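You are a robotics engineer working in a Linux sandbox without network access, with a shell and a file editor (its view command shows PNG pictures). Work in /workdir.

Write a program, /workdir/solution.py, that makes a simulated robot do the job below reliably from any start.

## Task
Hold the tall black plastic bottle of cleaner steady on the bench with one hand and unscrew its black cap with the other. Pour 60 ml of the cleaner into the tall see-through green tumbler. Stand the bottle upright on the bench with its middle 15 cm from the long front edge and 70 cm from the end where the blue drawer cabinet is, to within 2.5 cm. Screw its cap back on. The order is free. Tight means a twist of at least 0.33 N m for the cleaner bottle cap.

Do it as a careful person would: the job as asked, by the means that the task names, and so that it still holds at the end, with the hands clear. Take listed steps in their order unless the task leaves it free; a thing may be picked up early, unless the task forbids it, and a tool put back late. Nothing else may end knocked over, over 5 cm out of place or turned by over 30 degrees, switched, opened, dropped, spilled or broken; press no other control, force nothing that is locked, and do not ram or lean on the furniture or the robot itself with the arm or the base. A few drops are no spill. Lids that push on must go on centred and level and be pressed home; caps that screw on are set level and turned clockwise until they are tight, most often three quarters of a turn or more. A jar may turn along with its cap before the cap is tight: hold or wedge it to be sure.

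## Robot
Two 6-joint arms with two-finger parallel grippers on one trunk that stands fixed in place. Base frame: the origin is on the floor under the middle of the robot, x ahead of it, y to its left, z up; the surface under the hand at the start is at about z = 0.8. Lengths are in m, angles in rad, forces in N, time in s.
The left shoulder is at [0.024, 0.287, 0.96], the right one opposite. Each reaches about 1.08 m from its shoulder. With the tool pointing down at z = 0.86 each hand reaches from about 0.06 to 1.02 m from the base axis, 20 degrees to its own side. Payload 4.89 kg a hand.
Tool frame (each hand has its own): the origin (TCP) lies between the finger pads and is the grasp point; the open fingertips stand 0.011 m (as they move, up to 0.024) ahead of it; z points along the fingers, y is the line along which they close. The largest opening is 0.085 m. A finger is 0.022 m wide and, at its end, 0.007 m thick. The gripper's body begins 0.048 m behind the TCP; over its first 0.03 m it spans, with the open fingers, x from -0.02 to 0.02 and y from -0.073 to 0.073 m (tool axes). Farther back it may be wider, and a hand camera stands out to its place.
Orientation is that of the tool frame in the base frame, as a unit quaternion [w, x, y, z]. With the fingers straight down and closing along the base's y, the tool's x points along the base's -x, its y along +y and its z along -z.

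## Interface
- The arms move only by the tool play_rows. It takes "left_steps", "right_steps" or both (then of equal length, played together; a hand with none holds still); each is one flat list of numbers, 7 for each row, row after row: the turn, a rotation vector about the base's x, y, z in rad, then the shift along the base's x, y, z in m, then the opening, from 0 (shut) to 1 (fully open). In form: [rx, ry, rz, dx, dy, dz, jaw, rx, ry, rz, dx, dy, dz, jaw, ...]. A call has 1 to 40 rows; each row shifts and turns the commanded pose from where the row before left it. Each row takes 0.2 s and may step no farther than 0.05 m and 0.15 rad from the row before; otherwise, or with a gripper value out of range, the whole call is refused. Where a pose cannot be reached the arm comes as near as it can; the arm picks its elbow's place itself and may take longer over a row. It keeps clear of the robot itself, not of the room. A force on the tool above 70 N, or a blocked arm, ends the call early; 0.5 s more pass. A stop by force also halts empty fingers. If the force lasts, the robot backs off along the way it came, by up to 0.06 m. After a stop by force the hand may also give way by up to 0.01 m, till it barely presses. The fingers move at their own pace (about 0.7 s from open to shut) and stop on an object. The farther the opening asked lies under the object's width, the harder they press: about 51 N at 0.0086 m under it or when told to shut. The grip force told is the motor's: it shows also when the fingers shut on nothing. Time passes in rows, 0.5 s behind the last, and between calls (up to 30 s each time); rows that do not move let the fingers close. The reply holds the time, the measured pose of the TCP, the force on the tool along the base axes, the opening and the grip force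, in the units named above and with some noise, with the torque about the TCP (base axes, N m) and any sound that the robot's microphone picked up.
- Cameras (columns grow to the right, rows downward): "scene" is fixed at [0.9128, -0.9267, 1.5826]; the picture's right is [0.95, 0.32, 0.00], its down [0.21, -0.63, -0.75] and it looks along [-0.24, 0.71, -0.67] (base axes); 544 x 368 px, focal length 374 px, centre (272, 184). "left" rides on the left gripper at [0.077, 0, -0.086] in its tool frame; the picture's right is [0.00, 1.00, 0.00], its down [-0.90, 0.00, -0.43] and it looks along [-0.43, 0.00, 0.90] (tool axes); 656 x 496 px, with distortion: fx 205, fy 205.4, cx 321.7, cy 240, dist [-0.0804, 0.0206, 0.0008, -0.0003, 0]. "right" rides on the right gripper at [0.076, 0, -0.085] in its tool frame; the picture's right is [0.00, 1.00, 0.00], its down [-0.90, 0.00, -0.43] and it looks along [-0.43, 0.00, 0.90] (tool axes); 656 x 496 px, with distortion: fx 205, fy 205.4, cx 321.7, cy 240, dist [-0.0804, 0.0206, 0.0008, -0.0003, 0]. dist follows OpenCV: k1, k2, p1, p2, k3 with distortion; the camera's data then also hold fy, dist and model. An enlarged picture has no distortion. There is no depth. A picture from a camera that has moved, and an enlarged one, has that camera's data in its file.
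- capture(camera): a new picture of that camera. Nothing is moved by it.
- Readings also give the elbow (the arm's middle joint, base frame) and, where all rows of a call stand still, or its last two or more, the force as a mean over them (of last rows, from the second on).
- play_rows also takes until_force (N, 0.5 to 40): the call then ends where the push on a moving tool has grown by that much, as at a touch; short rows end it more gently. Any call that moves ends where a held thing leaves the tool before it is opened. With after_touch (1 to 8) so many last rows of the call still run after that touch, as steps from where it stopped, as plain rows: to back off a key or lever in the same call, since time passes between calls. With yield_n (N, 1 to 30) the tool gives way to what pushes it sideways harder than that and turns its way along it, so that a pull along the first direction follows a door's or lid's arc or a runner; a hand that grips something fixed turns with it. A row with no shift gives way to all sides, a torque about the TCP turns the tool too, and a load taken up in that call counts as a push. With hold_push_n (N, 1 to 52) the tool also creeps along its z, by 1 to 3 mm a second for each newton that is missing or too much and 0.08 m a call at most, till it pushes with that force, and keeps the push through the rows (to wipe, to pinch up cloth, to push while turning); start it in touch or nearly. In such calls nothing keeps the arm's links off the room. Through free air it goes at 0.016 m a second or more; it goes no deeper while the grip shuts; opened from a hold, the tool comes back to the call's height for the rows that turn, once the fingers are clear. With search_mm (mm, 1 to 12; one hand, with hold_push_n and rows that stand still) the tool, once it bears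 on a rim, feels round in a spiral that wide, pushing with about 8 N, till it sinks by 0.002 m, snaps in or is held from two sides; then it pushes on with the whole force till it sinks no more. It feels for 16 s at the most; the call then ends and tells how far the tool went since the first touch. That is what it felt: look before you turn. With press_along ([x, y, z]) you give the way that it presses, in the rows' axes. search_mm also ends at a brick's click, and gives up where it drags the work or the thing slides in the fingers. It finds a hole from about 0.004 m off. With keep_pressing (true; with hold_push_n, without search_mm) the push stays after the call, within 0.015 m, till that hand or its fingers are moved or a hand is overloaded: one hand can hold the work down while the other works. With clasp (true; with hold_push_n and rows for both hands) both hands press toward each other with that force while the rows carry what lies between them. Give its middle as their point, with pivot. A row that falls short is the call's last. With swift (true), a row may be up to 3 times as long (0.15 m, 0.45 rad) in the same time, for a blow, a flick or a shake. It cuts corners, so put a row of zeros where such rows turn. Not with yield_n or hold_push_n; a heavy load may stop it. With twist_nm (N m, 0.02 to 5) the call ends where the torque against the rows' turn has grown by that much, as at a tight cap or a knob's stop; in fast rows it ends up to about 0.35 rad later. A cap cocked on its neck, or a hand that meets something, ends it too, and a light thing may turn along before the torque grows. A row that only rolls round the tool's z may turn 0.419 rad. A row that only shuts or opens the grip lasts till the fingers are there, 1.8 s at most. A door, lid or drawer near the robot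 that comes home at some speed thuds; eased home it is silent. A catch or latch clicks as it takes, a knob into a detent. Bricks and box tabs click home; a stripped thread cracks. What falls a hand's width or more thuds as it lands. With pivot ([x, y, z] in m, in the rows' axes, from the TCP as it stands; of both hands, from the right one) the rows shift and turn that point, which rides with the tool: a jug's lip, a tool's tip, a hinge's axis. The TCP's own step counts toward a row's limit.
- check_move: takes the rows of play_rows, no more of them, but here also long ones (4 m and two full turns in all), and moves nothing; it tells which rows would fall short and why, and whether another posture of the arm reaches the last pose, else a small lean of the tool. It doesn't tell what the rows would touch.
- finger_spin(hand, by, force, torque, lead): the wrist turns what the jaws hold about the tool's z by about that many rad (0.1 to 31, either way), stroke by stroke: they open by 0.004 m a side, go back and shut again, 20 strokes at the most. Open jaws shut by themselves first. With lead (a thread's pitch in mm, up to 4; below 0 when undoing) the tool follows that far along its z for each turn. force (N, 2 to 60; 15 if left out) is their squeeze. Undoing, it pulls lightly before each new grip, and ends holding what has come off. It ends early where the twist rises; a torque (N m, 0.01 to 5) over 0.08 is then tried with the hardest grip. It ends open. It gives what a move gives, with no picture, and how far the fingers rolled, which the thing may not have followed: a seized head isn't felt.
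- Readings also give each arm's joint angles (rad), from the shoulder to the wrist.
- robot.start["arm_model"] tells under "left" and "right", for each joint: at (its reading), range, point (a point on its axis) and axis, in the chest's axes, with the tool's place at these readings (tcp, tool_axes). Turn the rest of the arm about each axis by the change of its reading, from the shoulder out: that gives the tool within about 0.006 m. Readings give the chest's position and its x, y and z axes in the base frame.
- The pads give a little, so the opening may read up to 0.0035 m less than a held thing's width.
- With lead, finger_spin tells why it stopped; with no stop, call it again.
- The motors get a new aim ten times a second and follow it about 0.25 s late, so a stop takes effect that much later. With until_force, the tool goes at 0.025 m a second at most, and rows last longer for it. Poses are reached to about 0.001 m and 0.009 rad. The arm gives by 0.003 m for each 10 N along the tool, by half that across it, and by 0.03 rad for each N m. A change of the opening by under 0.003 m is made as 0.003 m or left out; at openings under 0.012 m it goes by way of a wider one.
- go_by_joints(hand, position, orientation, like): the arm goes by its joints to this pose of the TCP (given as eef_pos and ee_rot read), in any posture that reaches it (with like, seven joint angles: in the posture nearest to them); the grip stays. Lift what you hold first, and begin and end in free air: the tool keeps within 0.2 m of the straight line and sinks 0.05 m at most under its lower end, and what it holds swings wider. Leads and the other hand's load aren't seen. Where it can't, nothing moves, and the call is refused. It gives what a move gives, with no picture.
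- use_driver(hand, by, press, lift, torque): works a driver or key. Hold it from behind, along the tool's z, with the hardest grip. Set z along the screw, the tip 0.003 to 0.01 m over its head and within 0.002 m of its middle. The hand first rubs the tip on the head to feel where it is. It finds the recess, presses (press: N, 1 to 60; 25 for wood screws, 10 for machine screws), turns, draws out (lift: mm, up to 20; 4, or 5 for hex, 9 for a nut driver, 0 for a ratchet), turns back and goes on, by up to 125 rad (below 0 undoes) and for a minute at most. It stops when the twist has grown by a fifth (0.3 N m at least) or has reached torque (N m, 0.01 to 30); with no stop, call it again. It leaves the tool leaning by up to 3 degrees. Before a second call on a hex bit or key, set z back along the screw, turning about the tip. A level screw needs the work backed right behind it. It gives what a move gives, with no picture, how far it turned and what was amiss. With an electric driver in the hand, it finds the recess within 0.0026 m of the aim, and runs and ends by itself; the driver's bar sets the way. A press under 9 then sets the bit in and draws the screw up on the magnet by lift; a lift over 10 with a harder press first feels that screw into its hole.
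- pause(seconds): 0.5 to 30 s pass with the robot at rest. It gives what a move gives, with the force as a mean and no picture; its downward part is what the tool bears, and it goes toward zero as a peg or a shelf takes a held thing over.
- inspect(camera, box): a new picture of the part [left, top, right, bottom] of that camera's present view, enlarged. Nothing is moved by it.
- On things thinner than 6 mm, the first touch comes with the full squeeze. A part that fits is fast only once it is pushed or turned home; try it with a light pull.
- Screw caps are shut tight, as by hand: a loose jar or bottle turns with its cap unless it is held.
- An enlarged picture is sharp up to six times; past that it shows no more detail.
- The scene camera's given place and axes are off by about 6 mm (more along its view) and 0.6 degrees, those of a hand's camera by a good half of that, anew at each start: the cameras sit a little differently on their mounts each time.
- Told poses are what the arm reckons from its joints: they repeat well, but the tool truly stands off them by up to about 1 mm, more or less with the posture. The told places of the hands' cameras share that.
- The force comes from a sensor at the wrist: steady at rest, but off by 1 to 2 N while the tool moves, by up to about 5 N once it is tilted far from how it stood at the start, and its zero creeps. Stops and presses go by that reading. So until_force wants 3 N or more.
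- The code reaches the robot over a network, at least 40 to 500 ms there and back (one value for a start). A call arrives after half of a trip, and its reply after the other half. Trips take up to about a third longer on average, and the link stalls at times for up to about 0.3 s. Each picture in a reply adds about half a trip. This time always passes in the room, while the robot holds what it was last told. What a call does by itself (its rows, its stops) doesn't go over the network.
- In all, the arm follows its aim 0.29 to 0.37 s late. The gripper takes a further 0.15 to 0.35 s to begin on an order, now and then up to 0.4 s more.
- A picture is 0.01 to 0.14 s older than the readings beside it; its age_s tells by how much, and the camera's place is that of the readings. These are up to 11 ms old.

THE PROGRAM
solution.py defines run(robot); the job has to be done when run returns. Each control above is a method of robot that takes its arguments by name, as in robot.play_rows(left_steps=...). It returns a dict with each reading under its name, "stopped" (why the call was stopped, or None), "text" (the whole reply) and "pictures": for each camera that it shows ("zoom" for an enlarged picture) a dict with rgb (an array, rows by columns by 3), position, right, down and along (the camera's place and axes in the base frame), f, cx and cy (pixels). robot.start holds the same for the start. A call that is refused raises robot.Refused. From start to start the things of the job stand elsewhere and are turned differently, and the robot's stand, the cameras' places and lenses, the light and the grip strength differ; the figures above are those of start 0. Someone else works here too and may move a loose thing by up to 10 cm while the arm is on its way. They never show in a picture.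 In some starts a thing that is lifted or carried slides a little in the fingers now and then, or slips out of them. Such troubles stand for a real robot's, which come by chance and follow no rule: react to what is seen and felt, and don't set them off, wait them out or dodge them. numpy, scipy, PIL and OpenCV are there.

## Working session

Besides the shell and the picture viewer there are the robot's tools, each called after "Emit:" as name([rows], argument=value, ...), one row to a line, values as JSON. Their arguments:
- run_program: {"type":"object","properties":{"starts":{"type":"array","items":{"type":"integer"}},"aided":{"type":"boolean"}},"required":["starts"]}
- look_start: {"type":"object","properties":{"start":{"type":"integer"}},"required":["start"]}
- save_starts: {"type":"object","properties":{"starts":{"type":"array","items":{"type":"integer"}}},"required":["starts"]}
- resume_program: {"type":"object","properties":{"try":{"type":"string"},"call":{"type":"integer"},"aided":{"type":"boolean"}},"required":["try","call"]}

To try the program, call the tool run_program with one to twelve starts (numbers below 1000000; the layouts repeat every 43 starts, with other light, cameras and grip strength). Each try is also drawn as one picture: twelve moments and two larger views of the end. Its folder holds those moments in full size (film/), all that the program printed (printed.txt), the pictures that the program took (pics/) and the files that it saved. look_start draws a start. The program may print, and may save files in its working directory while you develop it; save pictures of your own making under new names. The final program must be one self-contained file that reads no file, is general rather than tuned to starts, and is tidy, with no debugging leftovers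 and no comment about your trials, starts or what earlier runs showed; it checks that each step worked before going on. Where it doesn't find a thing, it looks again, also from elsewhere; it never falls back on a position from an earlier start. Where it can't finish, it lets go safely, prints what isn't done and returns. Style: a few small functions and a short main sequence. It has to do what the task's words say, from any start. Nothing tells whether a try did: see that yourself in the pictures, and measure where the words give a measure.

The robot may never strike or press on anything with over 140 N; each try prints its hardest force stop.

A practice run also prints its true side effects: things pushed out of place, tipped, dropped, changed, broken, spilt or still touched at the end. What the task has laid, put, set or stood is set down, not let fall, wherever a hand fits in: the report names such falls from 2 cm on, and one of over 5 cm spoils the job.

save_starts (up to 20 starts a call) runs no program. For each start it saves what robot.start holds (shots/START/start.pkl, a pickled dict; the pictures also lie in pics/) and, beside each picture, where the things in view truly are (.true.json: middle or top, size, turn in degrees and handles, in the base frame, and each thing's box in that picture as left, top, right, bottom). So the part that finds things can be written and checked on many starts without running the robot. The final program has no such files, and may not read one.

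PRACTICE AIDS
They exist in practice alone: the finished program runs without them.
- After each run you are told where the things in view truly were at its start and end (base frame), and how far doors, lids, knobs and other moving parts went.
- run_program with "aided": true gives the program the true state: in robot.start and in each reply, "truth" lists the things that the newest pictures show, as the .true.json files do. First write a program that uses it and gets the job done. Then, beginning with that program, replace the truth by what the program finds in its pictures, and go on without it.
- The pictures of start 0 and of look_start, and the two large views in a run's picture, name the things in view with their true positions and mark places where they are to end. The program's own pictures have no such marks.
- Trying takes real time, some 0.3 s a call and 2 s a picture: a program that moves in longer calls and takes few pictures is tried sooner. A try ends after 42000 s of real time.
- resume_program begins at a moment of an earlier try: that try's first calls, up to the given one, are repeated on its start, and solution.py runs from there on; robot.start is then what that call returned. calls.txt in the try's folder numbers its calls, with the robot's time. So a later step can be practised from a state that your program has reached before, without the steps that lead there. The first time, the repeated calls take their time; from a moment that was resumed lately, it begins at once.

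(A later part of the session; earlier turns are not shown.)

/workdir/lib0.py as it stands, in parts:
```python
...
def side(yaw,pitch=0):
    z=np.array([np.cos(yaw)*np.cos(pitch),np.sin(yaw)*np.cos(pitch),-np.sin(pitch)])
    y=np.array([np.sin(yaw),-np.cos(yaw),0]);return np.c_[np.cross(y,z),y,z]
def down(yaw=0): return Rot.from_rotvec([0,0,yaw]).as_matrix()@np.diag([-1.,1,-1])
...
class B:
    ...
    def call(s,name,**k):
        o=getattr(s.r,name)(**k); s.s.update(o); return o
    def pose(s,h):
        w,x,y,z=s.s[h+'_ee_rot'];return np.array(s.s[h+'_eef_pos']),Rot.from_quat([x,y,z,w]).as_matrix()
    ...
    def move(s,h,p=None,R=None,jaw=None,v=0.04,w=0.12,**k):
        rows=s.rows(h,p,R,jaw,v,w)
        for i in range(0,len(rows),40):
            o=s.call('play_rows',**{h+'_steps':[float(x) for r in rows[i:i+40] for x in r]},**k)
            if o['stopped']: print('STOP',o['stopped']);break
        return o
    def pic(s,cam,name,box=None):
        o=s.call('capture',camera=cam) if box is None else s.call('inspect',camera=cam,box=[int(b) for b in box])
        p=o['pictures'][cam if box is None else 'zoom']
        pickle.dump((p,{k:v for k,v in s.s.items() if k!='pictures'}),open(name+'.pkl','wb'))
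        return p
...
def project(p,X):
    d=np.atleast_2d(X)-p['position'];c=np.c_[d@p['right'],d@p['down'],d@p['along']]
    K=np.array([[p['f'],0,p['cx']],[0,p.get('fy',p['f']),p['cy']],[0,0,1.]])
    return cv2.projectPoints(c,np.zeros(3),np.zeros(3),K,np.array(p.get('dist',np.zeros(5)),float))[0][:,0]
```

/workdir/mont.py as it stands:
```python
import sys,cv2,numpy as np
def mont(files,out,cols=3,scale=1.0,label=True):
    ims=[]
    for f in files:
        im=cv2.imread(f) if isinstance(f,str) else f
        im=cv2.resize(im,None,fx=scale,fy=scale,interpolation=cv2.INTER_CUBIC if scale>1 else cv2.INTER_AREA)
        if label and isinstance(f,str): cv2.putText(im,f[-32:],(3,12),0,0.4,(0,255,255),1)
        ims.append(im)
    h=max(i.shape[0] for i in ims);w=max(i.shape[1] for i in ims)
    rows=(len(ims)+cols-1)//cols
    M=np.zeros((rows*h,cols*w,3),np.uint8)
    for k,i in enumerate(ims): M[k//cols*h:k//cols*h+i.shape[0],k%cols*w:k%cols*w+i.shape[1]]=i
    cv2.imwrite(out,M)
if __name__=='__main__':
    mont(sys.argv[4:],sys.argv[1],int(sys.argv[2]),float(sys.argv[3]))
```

View /workdir/v/a.png

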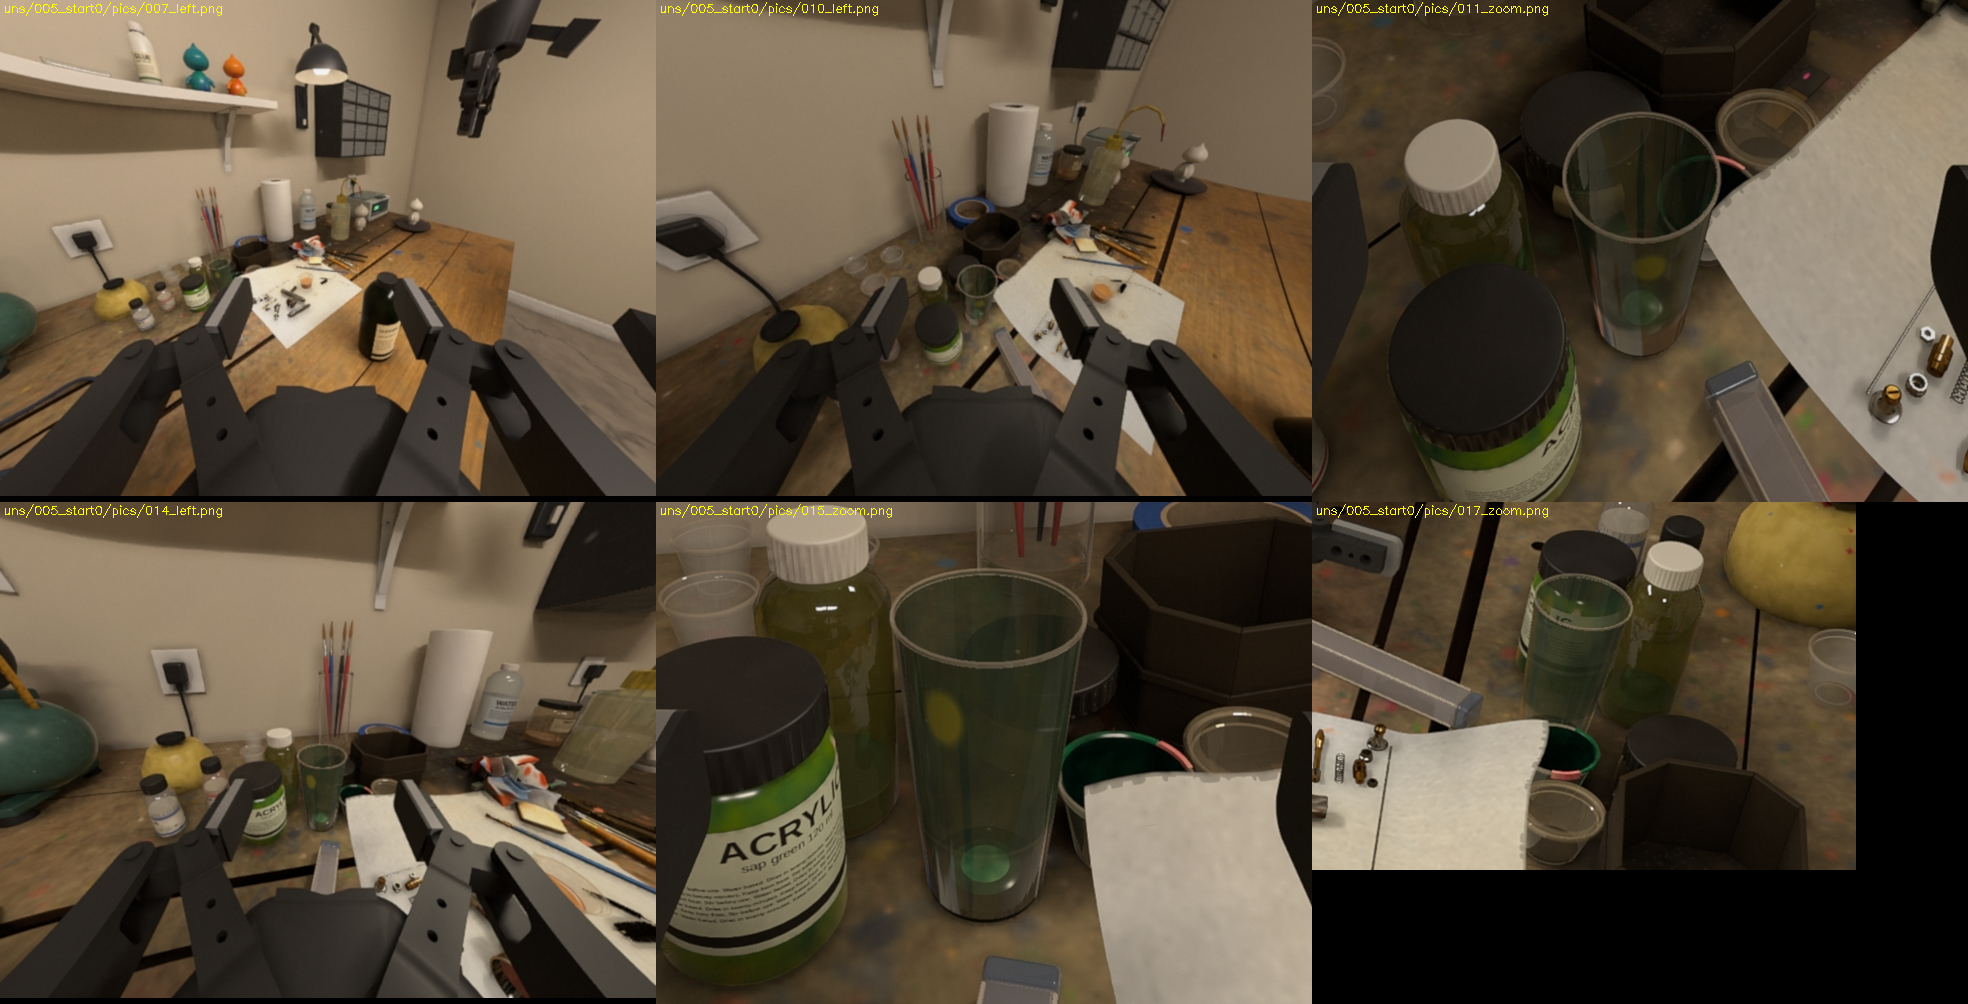

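View /workdir/v/b.png

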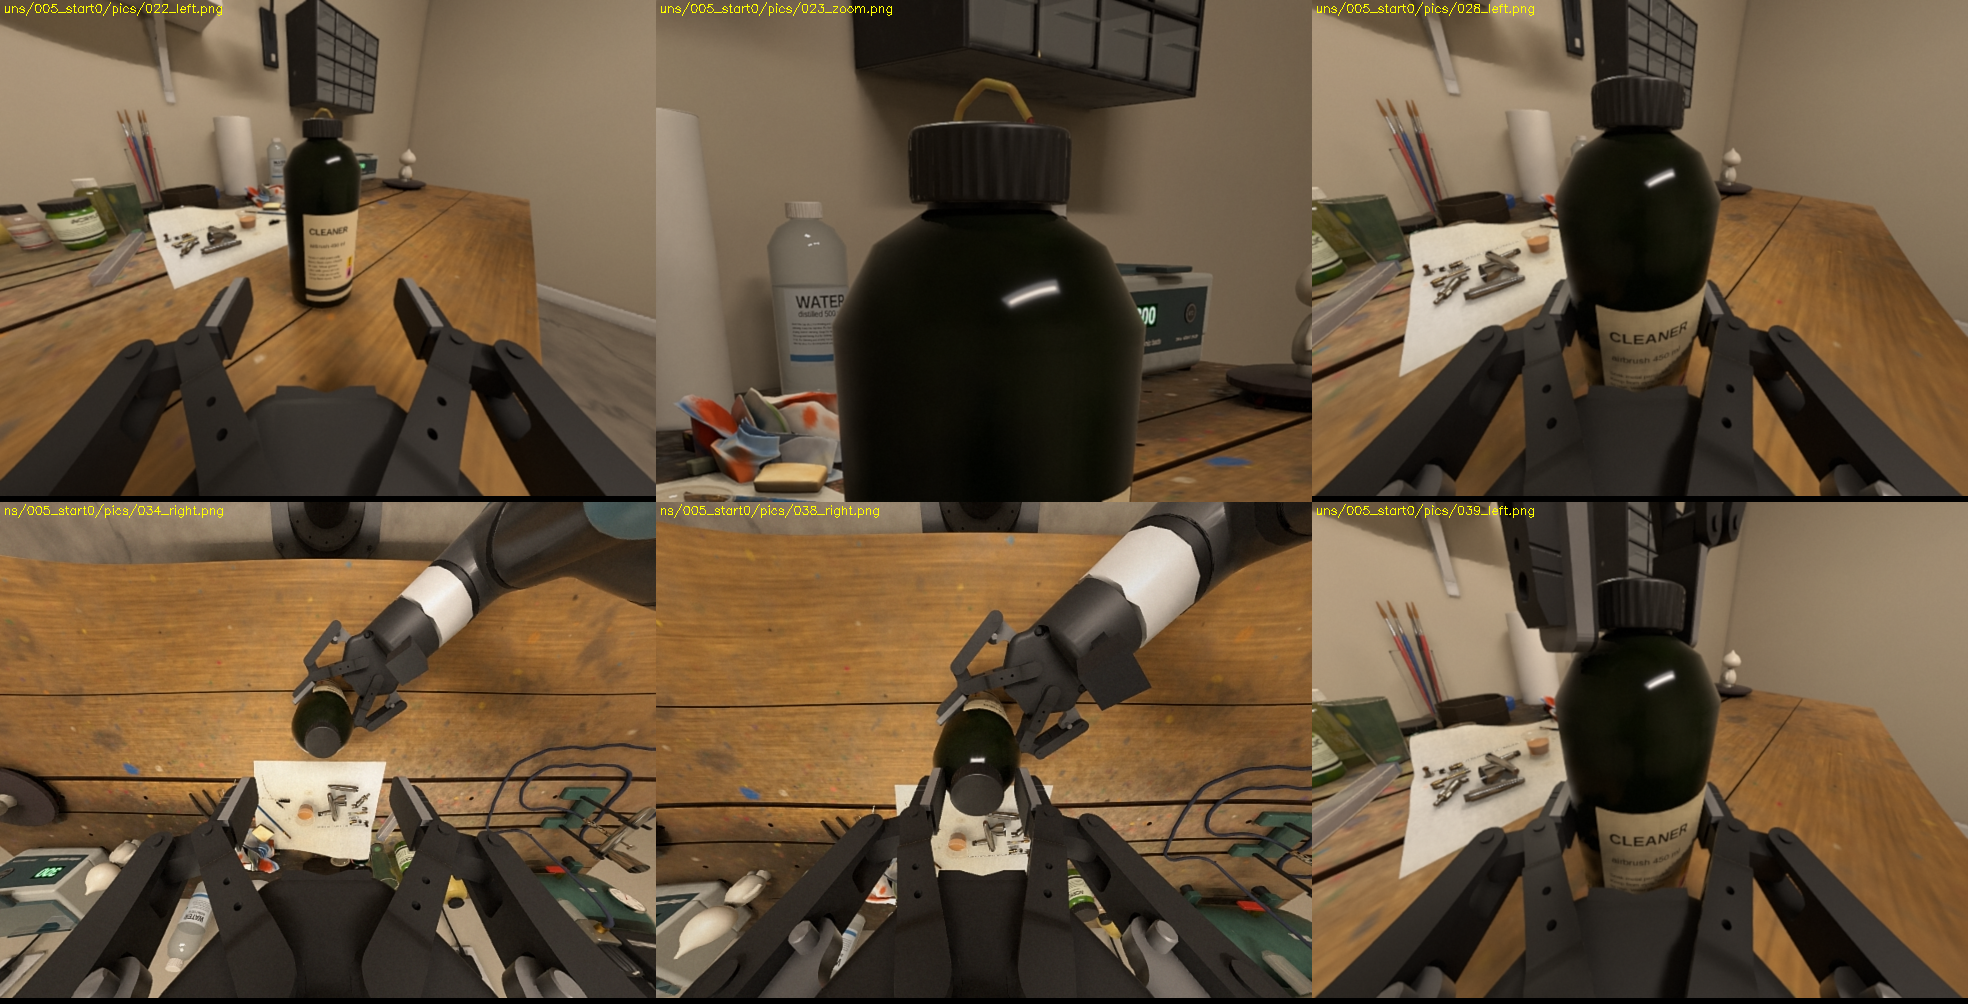

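```bash
cd /workdir; grep "right_mean" runs/005_start0/printed.txt; cat > e2.py <<'E'
def short(o,h):
    print(o['time_s'],o['stopped'],{k[len(h)+1:]:v for k,v in o.items() if k.startswith(h) and 'joint ' not in k and 'elbow' not in k})
    ex=[l for l in o['text'].split('\n') if not l.startswith(('left_','right_','chest','time_s'))]
    if ex: print('   ',ex)
def run(robot):
    b=B(robot); b.jaw['left']=0.0
    bo=np.array([0.579,-0.0158,0.882])
    o=b.move('right',[bo[0],bo[1],0.977],down(0.0),jaw=0.55,v=0.02);short(o,'right')
    o=b.call('finger_spin',hand='right',by=-12,force=30,lead=-3,torque=1.5);short(o,'right');short(o,'left');print(o.keys())
    b.pic('left','b1')
    b.jaw['right']=0.0
    if o['right_width']>0.034: return
    p,R=b.pose('right')
    o=b.move('right',p+[0,0,0.03],v=0.01);short(o,'right')
    b.pic('left','b2');b.pic('left','b3',[240,40,400,160]);b.pic('right','b4',[240,210,400,330])
    o=b.move('right',[0.5,-0.3,1.1]);short(o,'right')
    short(b.call('pause',seconds=3),'left')
    p,R=b.pose('left')
    b.move('left',p+[0,0,0.1],v=0.02)
    for i in range(3): short(b.call('pause',seconds=3),'left')
    for i in range(4):
        b.move('left',p+[0.05*(-1)**i,0.03,0.15],Rot.from_rotvec(R[:,2]*-0.3).as_matrix()@R,v=0.02)
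        short(b.call('pause',seconds=3),'left')
        b.move('left',p+[0,0,0.1],R,v=0.02)
        for i in range(2): short(b.call('pause',seconds=3),'left')
    for i in range(10):
        o=b.call('pause',seconds=10);print(o['time_s'],o['left_mean force'],o['right_mean force'])
    b.pic('left','b5')
E
cat lib0.py e2.py > solution.py
```

```text
right_mean force: [-0.02, -0.01, -0.01]
right_mean force: [-0.03, -0.02, 0.03]
right_mean force: [-0.01, -0.01, 0.06]
right_mean force: [-0.42, -0.25, -0.07]
right_mean force: [-0.47, -0.26, -0.03]
right_mean force: [-0.46, -0.25, -0.04]
right_mean force: [-0.44, -0.23, -0.04]
```

Emit:
resume_program(try="runs/005_start0", call=27, aided=true)

```text
start 0: the program ran to its end; ended at 254 s after 44 calls; force stops 0; side effects: cleaner bottle is still touched; cleaner bottle/cap is still touched; picture: runs/006_start0/film.png
truly, at the start (base frame, m): cleaner bottle middle [0.579, -0.015, 0.882], turned -36.0 degrees; rinse tumbler middle [0.947, 0.118, 0.846], turned -90.0 degrees; front bench strip top [0.53, -0.05, 0.8], turned -90.0 degrees; cleaner bottle cap middle [0.579, -0.015, 0.962], turned -36.0 degrees; airbrush handle middle [0.757, 0.024, 0.806], turned -6.0 degrees; air valve middle [0.786, 0.069, 0.806], turned 51.0 degrees; needle case middle [0.834, 0.144, 0.808], turned 69.0 degrees; airbrush body middle [0.806, 0.003, 0.808], turned 101.0 degrees; needle guide middle [0.829, 0.061, 0.803], turned -174.0 degrees
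truly, at the end (base frame, m): cleaner bottle middle [0.579, -0.016, 0.982], turned -38.0 degrees; rinse tumbler middle [0.947, 0.118, 0.846], turned -90.0 degrees; front bench strip top [0.53, -0.05, 0.8], turned -90.0 degrees; cleaner bottle cap middle [0.513, -0.254, 1.071], turned -37.0 degrees; airbrush handle middle [0.757, 0.024, 0.806], turned -6.0 degrees; airbrush body middle [0.806, 0.003, 0.808], turned 101.0 degrees; air valve middle [0.786, 0.069, 0.806], turned 51.0 degrees; big cleaning brush middle [0.789, -0.13, 0.804], turned -4.0 degrees; small plastic cup middle [0.817, -0.052, 0.816], turned -90.0 degrees; small cleaning brush middle [0.774, -0.117, 0.803], turned -51.0 degrees; paper towel middle [0.825, -0.032, 0.803], its own corners [[0.7, 0.106, 0.8], [0.697, -0.148, 0.8], [0.949, -0.177, 0.8], [0.944, 0.09, 0.833]], 100% lying open; chuck nut middle [0.814, 0.075, 0.804], turned 179.0 degrees; needle guide middle [0.829, 0.061, 0.803], turned -174.0 degrees; needle spring middle [0.842, 0.053, 0.803], turned 8.0 degrees; nozzle head middle [0.853, 0.052, 0.804], turned -169.0 degrees; needle cap middle [0.854, 0.068, 0.803], turned -90.0 degrees
 {'eef_pos': [0.5288, 0.0142, 1.0221], 'ee_rot': [0.369, 0.686, -0.175, 0.602], 'ft_force': [1.7, -1.0, -3.5], 'mean force': [1.64, -1.04, -3.55], 'torque': [-0.13, -0.11, 0.04], 'width': 0.0645, 'finger_force': 48.2}
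114.7 None {'eef_pos': [0.5784, -0.0158, 0.9718], 'ee_rot': [0.273, 0.653, -0.277, 0.65], 'ft_force': [0.8, -1.2, -2.6], 'mean force': [0.86, -1.21, -2.53], 'torque': [-0.05, -0.01, 0.17], 'width': 0.0645, 'finger_force': 48.8}
118.4 None {'eef_pos': [0.5784, -0.0158, 0.9718], 'ee_rot': [0.274, 0.653, -0.278, 0.65], 'ft_force': [0.9, -1.4, -2.5], 'mean force': [0.87, -1.2, -2.56], 'torque': [-0.05, 0.0, 0.18], 'width': 0.0645, 'finger_force': 48.5}
123.8 None {'eef_pos': [0.6285, 0.0146, 1.022], 'ee_rot': [0.367, 0.686, -0.177, 0.603], 'ft_force': [0.9, -1.1, -3.0], 'mean force': [0.88, -1.05, -3.04], 'torque': [-0.08, -0.07, 0.12], 'width': 0.0645, 'finger_force': 48.8}
129.2 None {'eef_pos': [0.5787, -0.0156, 0.9712], 'ee_rot': [0.277, 0.653, -0.277, 0.649], 'ft_force': [1.7, -0.9, -3.3], 'mean force': [1.56, -0.99, -3.24], 'torque': [-0.11, -0.07, 0.05], 'width': 0.0645, 'finger_force': 48.4}
132.9 None {'eef_pos': [0.5787, -0.0156, 0.9712], 'ee_rot': [0.277, 0.653, -0.277, 0.649], 'ft_force': [1.6, -0.9, -3.3], 'mean force': [1.56, -1.0, -3.2], 'torque': [-0.11, -0.06, 0.07], 'width': 0.0645, 'finger_force': 48.3}
138.2 None {'eef_pos': [0.5282, 0.0145, 1.0222], 'ee_rot': [0.365, 0.687, -0.178, 0.602], 'ft_force': [1.5, -1.2, -2.6], 'mean force': [1.48, -1.25, -2.8], 'torque': [-0.03, -0.03, 0.09], 'width': 0.0645, 'finger_force': 48.7}
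143.5 None {'eef_pos': [0.5781, -0.0152, 0.9718], 'ee_rot': [0.276, 0.651, -0.275, 0.652], 'ft_force': [1.5, -1.4, -2.8], 'mean force': [1.36, -1.33, -2.89], 'torque': [-0.09, -0.03, 0.11], 'width': 0.0645, 'finger_force': 48.8}
147.2 None {'eef_pos': [0.5781, -0.0152, 0.9718], 'ee_rot': [0.276, 0.651, -0.275, 0.652], 'ft_force': [1.5, -1.3, -2.9], 'mean force': [1.36, -1.28, -2.91], 'torque': [-0.09, -0.05, 0.11], 'width': 0.0645, 'finger_force': 48.3}
157.9 [1.39, -1.3, -2.95] [0.02, 0.37, -0.38]
168.6 [1.42, -1.28, -3.01] [0.12, 0.4, -0.38]
179.2 [1.44, -1.27, -3.07] [0.06, 0.39, -0.44]
189.9 [1.46, -1.31, -3.1] [0.0, 0.33, -0.39]
200.6 [1.42, -1.21, -3.17] [0.0, 0.29, -0.49]
211.3 [1.34, -1.26, -3.17] [0.04, 0.28, -0.5]
221.9 [1.39, -1.28, -3.19] [0.11, 0.22, -0.49]
232.6 [1.4, -1.2, -3.22] [0.15, 0.21, -0.49]
243.3 [1.4, -1.15, -3.19] [0.17, 0.16, -0.36]
254.0 [1.42, -1.19, -3.19] [0.21, 0.16, -0.31]
```

```bash
cd /workdir; cut -c1-330 runs/006_start0/printed.txt | head -24; ls runs/006_start0/pics; P=runs/006_start0/pics; python3 mont.py v/a.png 3 1 $(ls $P/*.png | tail -5)
```

```text
42.6 None {'eef_pos': [0.5793, -0.0153, 0.9777], 'ee_rot': [-0.002, 0.0, 1.0, 0.003], 'ft_force': [-0.1, 0.0, 0.5], 'torque': [0.0, -0.01, 0.01], 'width': 0.0473, 'finger_force': 0.1, "joints allow a turn about the tool's z of": [2.618, -3.491]}
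    ["right joints allow a turn about the tool's z of: [2.618, -3.491]"]
68.1 it has come off its thread and is still held {'eef_pos': [0.5776, -0.0169, 0.9855], 'ee_rot': [0.0, 1.0, -0.001, -0.003], 'ft_force': [-0.4, 0.1, -0.3], 'torque': [-0.02, -0.06, 0.01], 'width': 0.0324, 'finger_force': 51.0}
    ['fingers rolled: -6.283', 'strokes: 3', 'stopped: it has come off its thread and is still held']
68.1 it has come off its thread and is still held {'eef_pos': [0.5785, -0.0156, 0.8718], 'ee_rot': [0.275, 0.652, -0.277, 0.65], 'ft_force': [0.3, -1.2, -0.1], 'torque': [-0.11, -0.07, 0.2], 'width': 0.0645, 'finger_force': 48.8}
    ['fingers rolled: -6.283', 'strokes: 3', 'stopped: it has come off its thread and is still held']
dict_keys(['stopped', 'text', 'time_s', 'left_eef_pos', 'left_ee_rot', 'left_ft_force', 'left_torque', 'left_width', 'left_finger_force', 'left_joint angles', 'left_elbow', 'right_eef_pos', 'right_ee_rot', 'right_ft_force', 'right_torque', 'right_width', 'right_finger_force', 'right_joint angles', 'right_elbow', 'chest position'
70.1 None {'eef_pos': [0.5777, -0.0167, 1.0157], 'ee_rot': [0.0, 1.0, -0.001, -0.003], 'ft_force': [-0.2, -0.5, -0.2], 'torque': [0.07, -0.03, 0.0], 'width': 0.0324, 'finger_force': 51.0, "joints allow a turn about the tool's z of": [5.585, -0.349]}
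    ["right joints allow a turn about the tool's z of: [5.585, -0.349]"]
73.2 None {'eef_pos': [0.5125, -0.2543, 1.0866], 'ee_rot': [0.002, 1.0, -0.005, -0.003], 'ft_force': [-0.9, 0.6, 0.2], 'torque': [-0.11, -0.12, 0.0], 'width': 0.0324, 'finger_force': 50.8, 'hand out of reach, approached as far as the arm can': 'row 7 (row 7: joint 6 at its end (1 is at the shoulder); short by 0.011 m and 0.017 r
    ['right hand out of reach, approached as far as the arm can: row 7 (row 7: joint 6 at its end (1 is at the shoulder); short by 0.011 m and 0.017 rad)', "right joints allow a turn about the tool's z of: [6.109, 0.0]"]
76.8 None {'eef_pos': [0.5784, -0.0156, 0.8718], 'ee_rot': [0.274, 0.652, -0.277, 0.65], 'ft_force': [1.0, -2.0, -0.1], 'mean force': [0.85, -1.43, 0.03], 'torque': [-0.17, -0.1, 0.2], 'width': 0.0645, 'finger_force': 49.0}
82.4 None {'eef_pos': [0.5783, -0.0158, 0.9719], 'ee_rot': [0.274, 0.653, -0.277, 0.65], 'ft_force': [1.3, -1.5, -3.6], 'mean force': [1.21, -1.55, -3.49], 'torque': [-0.16, -0.09, 0.12], 'width': 0.0645, 'finger_force': 48.6}
86.0 None {'eef_pos': [0.5783, -0.0157, 0.9719], 'ee_rot': [0.274, 0.653, -0.276, 0.65], 'ft_force': [1.1, -1.7, -3.5], 'mean force': [1.2, -1.59, -3.51], 'torque': [-0.15, -0.09, 0.16], 'width': 0.0645, 'finger_force': 48.4}
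89.7 None {'eef_pos': [0.5783, -0.0158, 0.9719], 'ee_rot': [0.274, 0.653, -0.276, 0.65], 'ft_force': [1.3, -1.6, -3.6], 'mean force': [1.2, -1.6, -3.5], 'torque': [-0.16, -0.1, 0.14], 'width': 0.0645, 'finger_force': 48.9}
95.1 None {'eef_pos': [0.6286, 0.0144, 1.0216], 'ee_rot': [0.368, 0.685, -0.179, 0.602], 'ft_force': [0.7, -1.2, -3.2], 'mean force': [0.52, -1.24, -3.25], 'torque': [-0.13, -0.09, 0.17], 'width': 0.0645, 'finger_force': 47.8}
100.4 None {'eef_pos': [0.5778, -0.0153, 0.9716], 'ee_rot': [0.274, 0.652, -0.277, 0.65], 'ft_force': [0.9, -2.0, -2.9], 'mean force': [0.72, -2.12, -2.94], 'torque': [-0.08, -0.04, 0.24], 'width': 0.0645, 'finger_force': 48.9}
104.1 None {'eef_pos': [0.5778, -0.0153, 0.9716], 'ee_rot': [0.274, 0.652, -0.277, 0.65], 'ft_force': [0.9, -2.1, -2.9], 'mean force': [0.71, -2.12, -2.91], 'torque': [-0.08, -0.03, 0.26], 'width': 0.0645, 'finger_force': 49.1}
109.4 None {'eef_pos': [0.5288, 0.0142, 1.0221], 'ee_rot': [0.369, 0.686, -0.175, 0.602], 'ft_force': [1.7, -1.0, -3.5], 'mean force': [1.64, -1.04, -3.55], 'torque': [-0.13, -0.11, 0.04], 'width': 0.0645, 'finger_force': 48.2}
114.7 None {'eef_pos': [0.5784, -0.0158, 0.9718], 'ee_rot': [0.273, 0.653, -0.277, 0.65], 'ft_force': [0.8, -1.2, -2.6], 'mean force': [0.86, -1.21, -2.53], 'torque': [-0.05, -0.01, 0.17], 'width': 0.0645, 'finger_force': 48.8}
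118.4 None {'eef_pos': [0.5784, -0.0158, 0.9718], 'ee_rot': [0.274, 0.653, -0.278, 0.65], 'ft_force': [0.9, -1.4, -2.5], 'mean force': [0.87, -1.2, -2.56], 'torque': [-0.05, 0.0, 0.18], 'width': 0.0645, 'finger_force': 48.5}
123.8 None {'eef_pos': [0.6285, 0.0146, 1.022], 'ee_rot': [0.367, 0.686, -0.177, 0.603], 'ft_force': [0.9, -1.1, -3.0], 'mean force': [0.88, -1.05, -3.04], 'torque': [-0.08, -0.07, 0.12], 'width': 0.0645, 'finger_force': 48.8}
129.2 None {'eef_pos': [0.5787, -0.0156, 0.9712], 'ee_rot': [0.277, 0.653, -0.277, 0.649], 'ft_force': [1.7, -0.9, -3.3], 'mean force': [1.56, -0.99, -3.24], 'torque': [-0.11, -0.07, 0.05], 'width': 0.0645, 'finger_force': 48.4}
132.9 None {'eef_pos': [0.5787, -0.0156, 0.9712], 'ee_rot': [0.277, 0.653, -0.277, 0.649], 'ft_force': [1.6, -0.9, -3.3], 'mean force': [1.56, -1.0, -3.2], 'torque': [-0.11, -0.06, 0.07], 'width': 0.0645, 'finger_force': 48.3}
039_left.json
039_left.png
041_left.json
041_left.png
042_zoom.json
042_zoom.png
043_zoom.json
043_zoom.png
099_left.json
099_left.png
```

View /workdir/v/a.png

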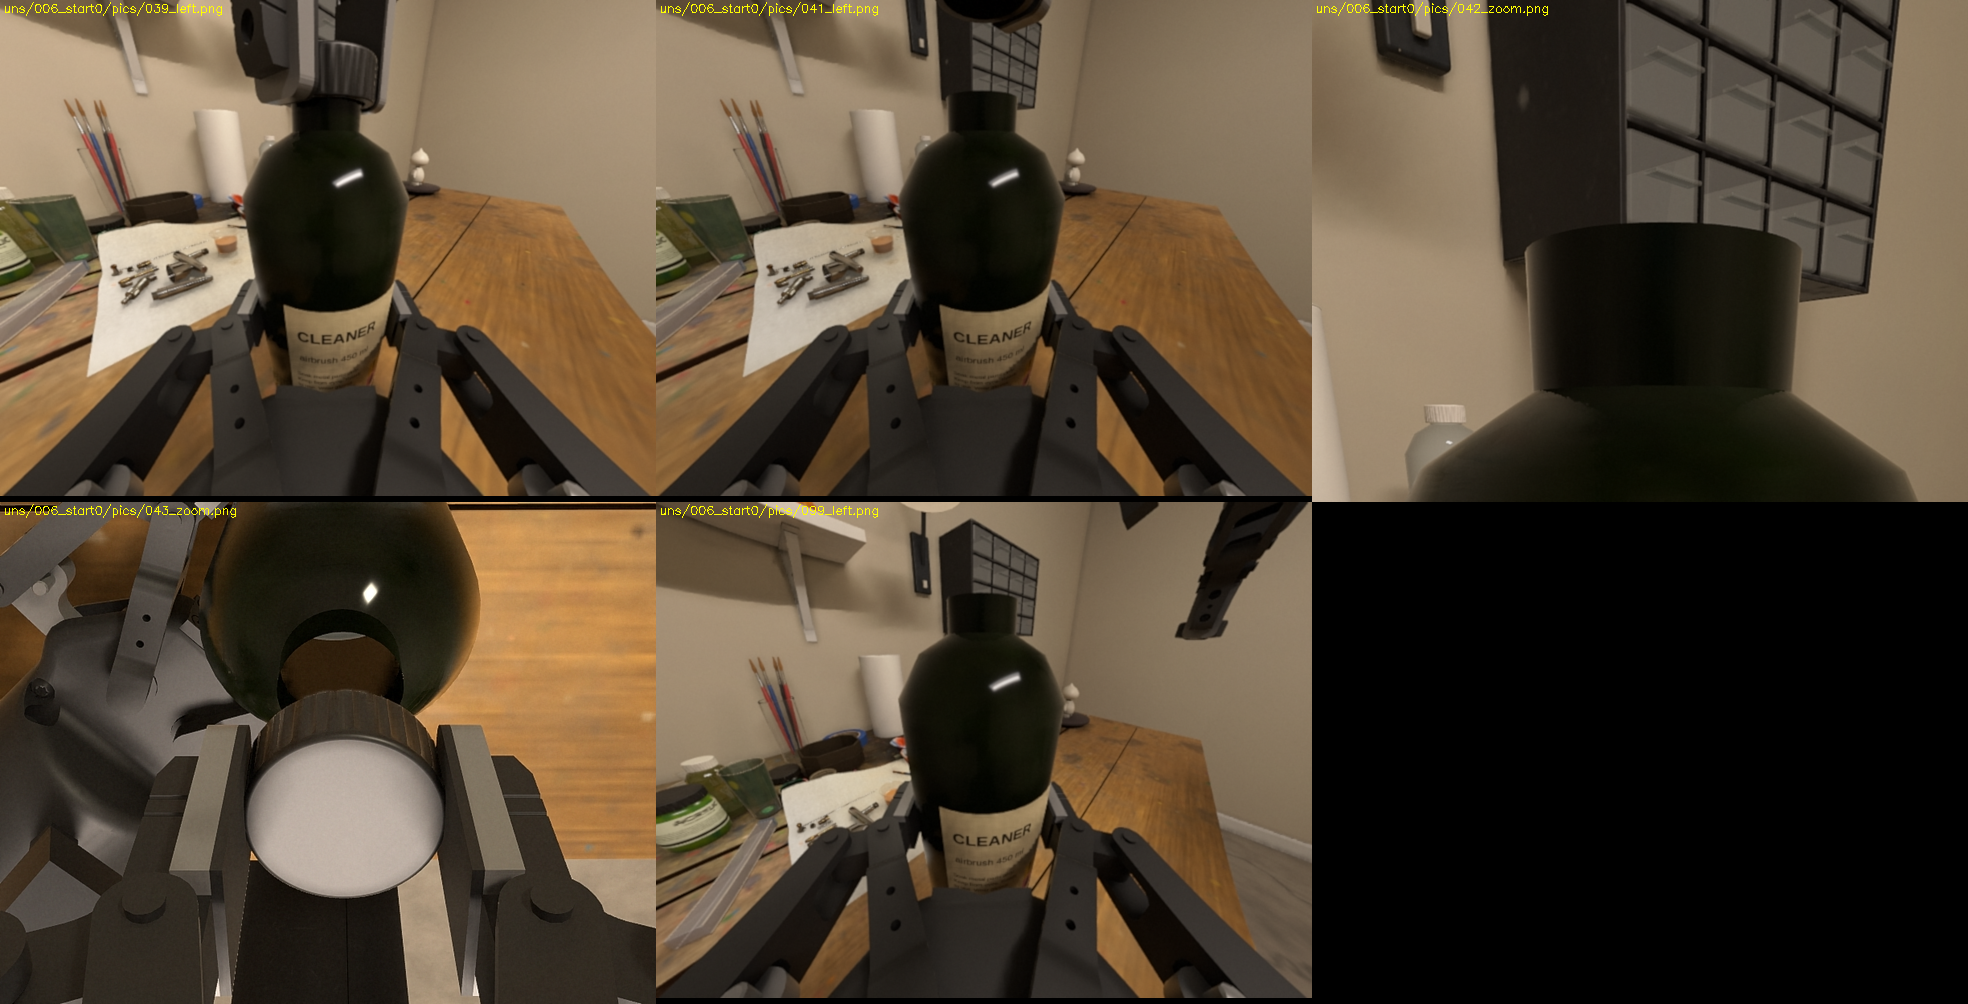

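```bash
cd /workdir; head -14 runs/006_start0/calls.txt; wc -l runs/006_start0/calls.txt; cat >> lib0.py <<'E'
def short(o,h):
    print(o['time_s'],o['stopped'],{k[len(h)+1:]:v for k,v in o.items() if k.startswith(h) and 'elbow' not in k})
    ex=[l for l in o['text'].split('\n') if not l.startswith(('left_','right_','chest','time_s'))]
    if ex: print('   ',ex)
def box(p,X,hw,hh):
    u,v=project(p,X)[0]; H,W=p['rgb'].shape[:2]
    u=np.clip(u,hw,W-hw);v=np.clip(v,hh,H-hh)
    return [u-hw,v-hh,u+hw,v+hh]
E
cat > e3.py <<'E'
LIP=np.array([0.093,-0.013,0])
def pose_for(tu,yaw,th,h):
    R0=side(yaw);R=R0@Rot.from_rotvec([0,0,-th]).as_matrix()
    lip=np.array([tu[0],tu[1],0.892+h])+0.010*R0[:,1]
    return lip-R@LIP,R
def run(robot):
    b=B(robot); b.jaw['left']=0.0; b.jaw['right']=0.0
    tu=np.array([0.947,0.118,0.846]);yaw=-0.8
    p,R=b.pose('left')
    b.move('left',[p[0],p[1],1.0],v=0.02)
    b.move('left',*pose_for(tu,yaw,0.5,0.14),v=0.02,w=0.05)
    b.pic('left','c0')
    b.move('left',*pose_for(tu,yaw,1.0,0.05),v=0.01,w=0.03)
    b.pic('left','c1')
    o=b.move('left',*pose_for(tu,yaw,np.radians(70),0.022),v=0.01,w=0.02)
    sc=b.pic('scene','c2')
    th=70
    while th<83:
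        th+=1
        p0,R0=pose_for(tu,yaw,np.radians(th-1),0.02);p1,R1=pose_for(tu,yaw,np.radians(th),0.02)
        o=b.call('play_rows',left_steps=[*Rot.from_matrix(R1@R0.T).as_rotvec(),*(p1-p0),0.0])
        print(th);short(o,'left')
        p=b.pic('left',f'd{th}')
        for i in range(3):
            o=b.call('pause',seconds=1);print(o['time_s'],o['left_mean force'])
        b.pic('left',f'e{th}',box(p,tu+[0,0,0.03],160,120))
        b.pic('scene',f'f{th}',box(sc,tu+[0,0,0.02],45,30))
    b.move('left',*pose_for(tu,yaw,1.0,0.05),v=0.01,w=0.06)
    b.move('left',*pose_for(tu,yaw,0.5,0.14),v=0.02,w=0.05)
    b.pic('left','g0')
    b.pic('scene',f'g1',box(sc,tu+[0,0,0.02],45,30))
    print([t for t in b.s['truth'] if 'tumbler' in t['name']])
E
cat lib0.py e3.py > solution.py
```

```text
1 2.6 s pause
2 5.3 s pause
3 8.0 s pause
4 11.3 s go_by_joints
5 11.5 s capture
6 11.8 s capture
7 14.5 s play_rows
8 14.7 s capture
9 15.0 s inspect
10 17.1 s play_rows
11 17.3 s capture
12 17.6 s inspect
13 17.9 s capture
14 18.1 s inspect
71 runs/006_start0/calls.txt
```

Emit:
resume_program(try="runs/006_start0", call=11, aided=true)

```text
start 0: the program ran to its end; ended at 128 s after 102 calls; force stops 0; side effects: none; picture: runs/007_start0/film.png
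truly, at the start (base frame, m): cleaner bottle middle [0.579, -0.015, 0.882], turned -36.0 degrees; rinse tumbler middle [0.947, 0.118, 0.846], turned -90.0 degrees; front bench strip top [0.53, -0.05, 0.8], turned -90.0 degrees; cleaner bottle cap middle [0.579, -0.015, 0.962], turned -36.0 degrees; airbrush handle middle [0.757, 0.024, 0.806], turned -6.0 degrees; air valve middle [0.786, 0.069, 0.806], turned 51.0 degrees; needle case middle [0.834, 0.144, 0.808], turned 69.0 degrees; airbrush body middle [0.806, 0.003, 0.808], turned 101.0 degrees; needle guide middle [0.829, 0.061, 0.803], turned -174.0 degrees
truly, at the end (base frame, m): cleaner bottle middle [0.579, -0.015, 0.882], turned -36.0 degrees; rinse tumbler middle [0.947, 0.118, 0.846], turned -90.0 degrees; front bench strip top [0.53, -0.05, 0.8], turned -90.0 degrees; teal paint bottle cap middle [0.989, 0.161, 0.897], turned -90.0 degrees; green paint jar cap middle [0.947, 0.186, 0.872], turned -15.0 degrees; cup lid middle [0.958, 0.026, 0.827], turned -90.0 degrees; green mixing cup middle [0.951, 0.074, 0.815], turned -90.0 degrees; case cap middle [0.901, 0.118, 0.808], turned 69.0 degrees; airbrush trigger middle [0.858, 0.082, 0.807], turned -90.0 degrees; needle cap middle [0.854, 0.068, 0.803], turned -90.0 degrees; nozzle head middle [0.853, 0.052, 0.804], turned -169.0 degrees; packing nut middle [0.861, 0.047, 0.802], turned -90.0 degrees; lidded cup middle [0.958, 0.026, 0.813], turned -90.0 degrees; needle spring middle [0.842, 0.053, 0.803], turned 8.0 degrees; airbrush needle middle [0.87, 0.019, 0.801], turned 4.0 degrees; putty jar cap middle [1.013, 0.084, 0.832], turned -90.0 degrees
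0, -1.33, -0.71]
79
88.2 None {'eef_pos': [0.873, 0.0456, 0.9083], 'ee_rot': [0.628, 0.676, 0.203, 0.327], 'ft_force': [0.5, -1.5, -0.9], 'torque': [-0.17, -0.12, 0.2], 'width': 0.0, 'finger_force': 40.8, 'joint angles': [0.103, 0.902, 0.0, 1.25, 0.586, -0.874, 1.386], "joints allow a turn about the tool's z of": [4.363, -1.571]}
    ["left joints allow a turn about the tool's z of: [4.363, -1.571]"]
90.1 [0.58, -1.41, -1.0]
91.8 [0.6, -1.39, -1.01]
93.5 [0.62, -1.38, -0.99]
80
95.1 None {'eef_pos': [0.873, 0.0455, 0.9105], 'ee_rot': [0.631, 0.674, 0.209, 0.321], 'ft_force': [1.3, -1.7, -1.1], 'torque': [-0.2, -0.15, 0.15], 'width': 0.0, 'finger_force': 41.0, 'joint angles': [0.103, 0.901, 0.0, 1.25, 0.583, -0.874, 1.403], "joints allow a turn about the tool's z of": [4.363, -1.571]}
    ["left joints allow a turn about the tool's z of: [4.363, -1.571]"]
97.1 [1.36, -1.75, -0.91]
98.8 [1.42, -1.78, -0.91]
100.5 [1.41, -1.79, -0.91]
81
102.1 None {'eef_pos': [0.8729, 0.0456, 0.9119], 'ee_rot': [0.634, 0.672, 0.215, 0.315], 'ft_force': [1.1, -1.8, -0.9], 'torque': [-0.18, -0.12, 0.17], 'width': 0.0, 'finger_force': 41.3, 'joint angles': [0.103, 0.899, 0.0, 1.25, 0.579, -0.874, 1.421], "joints allow a turn about the tool's z of": [4.363, -1.571]}
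    ["left joints allow a turn about the tool's z of: [4.363, -1.571]"]
104.1 [1.31, -1.96, -0.96]
105.7 [1.31, -1.94, -0.97]
107.4 [1.36, -1.95, -0.95]
82
109.0 None {'eef_pos': [0.873, 0.0456, 0.9138], 'ee_rot': [0.636, 0.67, 0.219, 0.312], 'ft_force': [1.1, -1.6, -0.7], 'torque': [-0.16, -0.1, 0.14], 'width': 0.0, 'finger_force': 41.0, 'joint angles': [0.103, 0.895, 0.0, 1.25, 0.583, -0.874, 1.436], "joints allow a turn about the tool's z of": [4.363, -1.571]}
    ["left joints allow a turn about the tool's z of: [4.363, -1.571]"]
110.9 [1.1, -1.59, -0.72]
112.6 [1.1, -1.58, -0.73]
114.3 [1.11, -1.63, -0.72]
83
115.9 None {'eef_pos': [0.8731, 0.0456, 0.9148], 'ee_rot': [0.637, 0.671, 0.226, 0.305], 'ft_force': [1.4, -1.8, -0.4], 'torque': [-0.12, -0.08, 0.16], 'width': 0.0, 'finger_force': 41.2, 'joint angles': [0.103, 0.894, 0.0, 1.246, 0.565, -0.874, 1.447], "joints allow a turn about the tool's z of": [4.363, -1.571]}
    ["left joints allow a turn about the tool's z of: [4.363, -1.571]"]
117.8 [1.32, -1.79, -0.45]
119.5 [1.31, -1.84, -0.46]
121.2 [1.31, -1.82, -0.48]
[{'name': 'rinse tumbler', 'centre': [0.947, 0.118, 0.846], 'size': [0.049, 0.049, 0.092], 'yaw': -90.0, 'tilt': 0, 'foot_top_z': [0.8, 0.892]}]
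```

```bash
cd /workdir; sed -n 27,42p runs/006_start0/calls.txt
```

```text
27 41.0 s play_rows
28 42.6 s play_rows
29 68.1 s finger_spin
30 68.3 s capture
31 70.1 s play_rows
32 70.3 s capture
33 70.5 s inspect
34 70.8 s inspect
35 73.2 s play_rows
36 76.8 s pause
37 78.7 s play_rows
38 82.4 s pause
39 86.0 s pause
40 89.7 s pause
41 91.4 s play_rows
42 95.1 s pause
```

Emit:
resume_program(try="runs/006_start0", call=37, aided=true)

```text
start 0: the program ran to its end; ended at 188 s after 102 calls; force stops 0; side effects: cleaner bottle is still touched; cleaner bottle/cap is still touched; picture: runs/008_start0/film.png
truly, at the start (base frame, m): cleaner bottle middle [0.579, -0.015, 0.882], turned -36.0 degrees; rinse tumbler middle [0.947, 0.118, 0.846], turned -90.0 degrees; front bench strip top [0.53, -0.05, 0.8], turned -90.0 degrees; cleaner bottle cap middle [0.579, -0.015, 0.962], turned -36.0 degrees; airbrush handle middle [0.757, 0.024, 0.806], turned -6.0 degrees; air valve middle [0.786, 0.069, 0.806], turned 51.0 degrees; needle case middle [0.834, 0.144, 0.808], turned 69.0 degrees; airbrush body middle [0.806, 0.003, 0.808], turned 101.0 degrees; needle guide middle [0.829, 0.061, 0.803], turned -174.0 degrees
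truly, at the end (base frame, m): cleaner bottle middle [0.903, 0.075, 0.966], turned -38.0 degrees; rinse tumbler middle [0.947, 0.118, 0.846], turned -90.0 degrees; front bench strip top [0.53, -0.05, 0.8], turned -90.0 degrees; cleaner bottle cap middle [0.513, -0.255, 1.071], turned -37.0 degrees; teal paint bottle cap middle [0.989, 0.161, 0.897], turned -90.0 degrees; green paint jar cap middle [0.947, 0.186, 0.872], turned -15.0 degrees; cup lid middle [0.959, 0.026, 0.828], turned -90.0 degrees; green mixing cup middle [0.951, 0.074, 0.815], turned -90.0 degrees; case cap middle [0.901, 0.118, 0.808], turned 69.0 degrees; airbrush trigger middle [0.858, 0.082, 0.807], turned -90.0 degrees; needle cap middle [0.854, 0.068, 0.803], turned -90.0 degrees; nozzle head middle [0.853, 0.052, 0.804], turned -169.0 degrees; packing nut middle [0.861, 0.047, 0.802], turned -87.0 degrees; lidded cup middle [0.958, 0.026, 0.814], turned -90.0 degrees; needle spring middle [0.842, 0.053, 0.803], turned 8.0 degrees; airbrush needle middle [0.87, 0.019, 0.801], turned 4.0 degrees
9 None {'eef_pos': [0.8729, 0.045, 0.9087], 'ee_rot': [0.628, 0.677, 0.201, 0.327], 'ft_force': [1.4, -1.5, -3.1], 'torque': [-0.1, -0.09, 0.11], 'width': 0.0645, 'finger_force': 48.7, 'joint angles': [0.101, 0.904, 0.0, 1.248, 0.581, -0.869, 1.381], "joints allow a turn about the tool's z of": [4.363, -1.571]}
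    ["left joints allow a turn about the tool's z of: [4.363, -1.571]"]
150.9 [1.18, -1.47, -3.09]
152.6 [1.15, -1.49, -3.09]
154.2 [1.17, -1.47, -3.13]
80
156.0 None {'eef_pos': [0.8728, 0.0451, 0.9105], 'ee_rot': [0.631, 0.676, 0.207, 0.32], 'ft_force': [1.5, -1.4, -3.5], 'torque': [-0.15, -0.11, 0.08], 'width': 0.0645, 'finger_force': 48.4, 'joint angles': [0.101, 0.901, 0.0, 1.246, 0.576, -0.869, 1.398], "joints allow a turn about the tool's z of": [4.363, -1.571]}
    ["left joints allow a turn about the tool's z of: [4.363, -1.571]"]
157.9 [1.34, -1.54, -3.58]
159.6 [1.34, -1.53, -3.6]
161.3 [1.33, -1.52, -3.62]
81
162.9 None {'eef_pos': [0.8731, 0.0454, 0.912], 'ee_rot': [0.634, 0.673, 0.214, 0.315], 'ft_force': [0.5, -1.5, -3.6], 'torque': [-0.14, -0.12, 0.22], 'width': 0.0645, 'finger_force': 48.6, 'joint angles': [0.101, 0.899, 0.0, 1.246, 0.576, -0.869, 1.419], "joints allow a turn about the tool's z of": [4.363, -1.571]}
    ["left joints allow a turn about the tool's z of: [4.363, -1.571]"]
164.8 [0.6, -1.46, -3.57]
166.5 [0.59, -1.48, -3.56]
168.2 [0.59, -1.46, -3.56]
82
169.8 None {'eef_pos': [0.8731, 0.0451, 0.9139], 'ee_rot': [0.635, 0.674, 0.218, 0.309], 'ft_force': [1.3, -1.1, -3.7], 'torque': [-0.15, -0.13, 0.09], 'width': 0.0645, 'finger_force': 48.6, 'joint angles': [0.101, 0.897, 0.0, 1.241, 0.562, -0.869, 1.426], "joints allow a turn about the tool's z of": [4.363, -1.571]}
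    ["left joints allow a turn about the tool's z of: [4.363, -1.571]"]
171.7 [1.33, -1.13, -3.71]
173.4 [1.34, -1.12, -3.7]
175.1 [1.36, -1.13, -3.7]
83
176.7 None {'eef_pos': [0.873, 0.0449, 0.9151], 'ee_rot': [0.638, 0.671, 0.225, 0.302], 'ft_force': [0.8, -1.3, -4.0], 'torque': [-0.2, -0.17, 0.16], 'width': 0.0645, 'finger_force': 48.3, 'joint angles': [0.101, 0.895, 0.0, 1.241, 0.56, -0.869, 1.45], "joints allow a turn about the tool's z of": [4.363, -1.571]}
    ["left joints allow a turn about the tool's z of: [4.363, -1.571]"]
178.6 [0.83, -1.35, -3.92]
180.3 [0.85, -1.38, -3.9]
182.0 [0.86, -1.37, -3.88]
[{'name': 'rinse tumbler', 'centre': [0.947, 0.118, 0.846], 'size': [0.049, 0.049, 0.092], 'yaw': -90.0, 'tilt': 0, 'foot_top_z': [0.8, 0.892]}]
```

```bash
cd /workdir; cat > pk.py <<'E'
import pickle,sys,cv2,numpy as np
from mont import mont
def load(d,n): return pickle.load(open(f'{d}/{n}.pkl','rb'))
if __name__=='__main__':
    d=sys.argv[4];ims=[]
    for n in sys.argv[5:]:
        im=np.ascontiguousarray(load(d,n)[0]['rgb'][:,:,::-1]);cv2.putText(im,n,(3,22),0,0.8,(0,255,255),2);ims.append(im)
    mont(ims,sys.argv[1],int(sys.argv[2]),float(sys.argv[3]))
E
python3 pk.py v/a.png 3 1 runs/008_start0 c0 c1 d75 d83 e83 f83; grep -E "^1[0-9.]+ \[" runs/008_start0/printed.txt | awk '{printf "%s %s | ", $1,$4; if(NR%3==0)print ""}'
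```

```text
102.5 -3.24] | 104.2 -3.24] | 105.9 -3.25] | 
109.5 -3.03] | 111.1 -3.01] | 112.8 -3.02] | 
116.4 -3.23] | 118.0 -3.26] | 119.7 -3.28] | 
123.3 -3.4] | 125.0 -3.38] | 126.6 -3.39] | 
130.2 -3.87] | 131.9 -3.83] | 133.5 -3.84] | 
137.1 -4.05] | 138.8 -4.03] | 140.4 -4.03] | 
144.0 -3.39] | 145.7 -3.39] | 147.3 -3.38] | 
150.9 -3.09] | 152.6 -3.09] | 154.2 -3.13] | 
157.9 -3.58] | 159.6 -3.6] | 161.3 -3.62] | 
164.8 -3.57] | 166.5 -3.56] | 168.2 -3.56] | 
171.7 -3.71] | 173.4 -3.7] | 175.1 -3.7] | 
178.6 -3.92] | 180.3 -3.9] | 182.0 -3.88] | 
```

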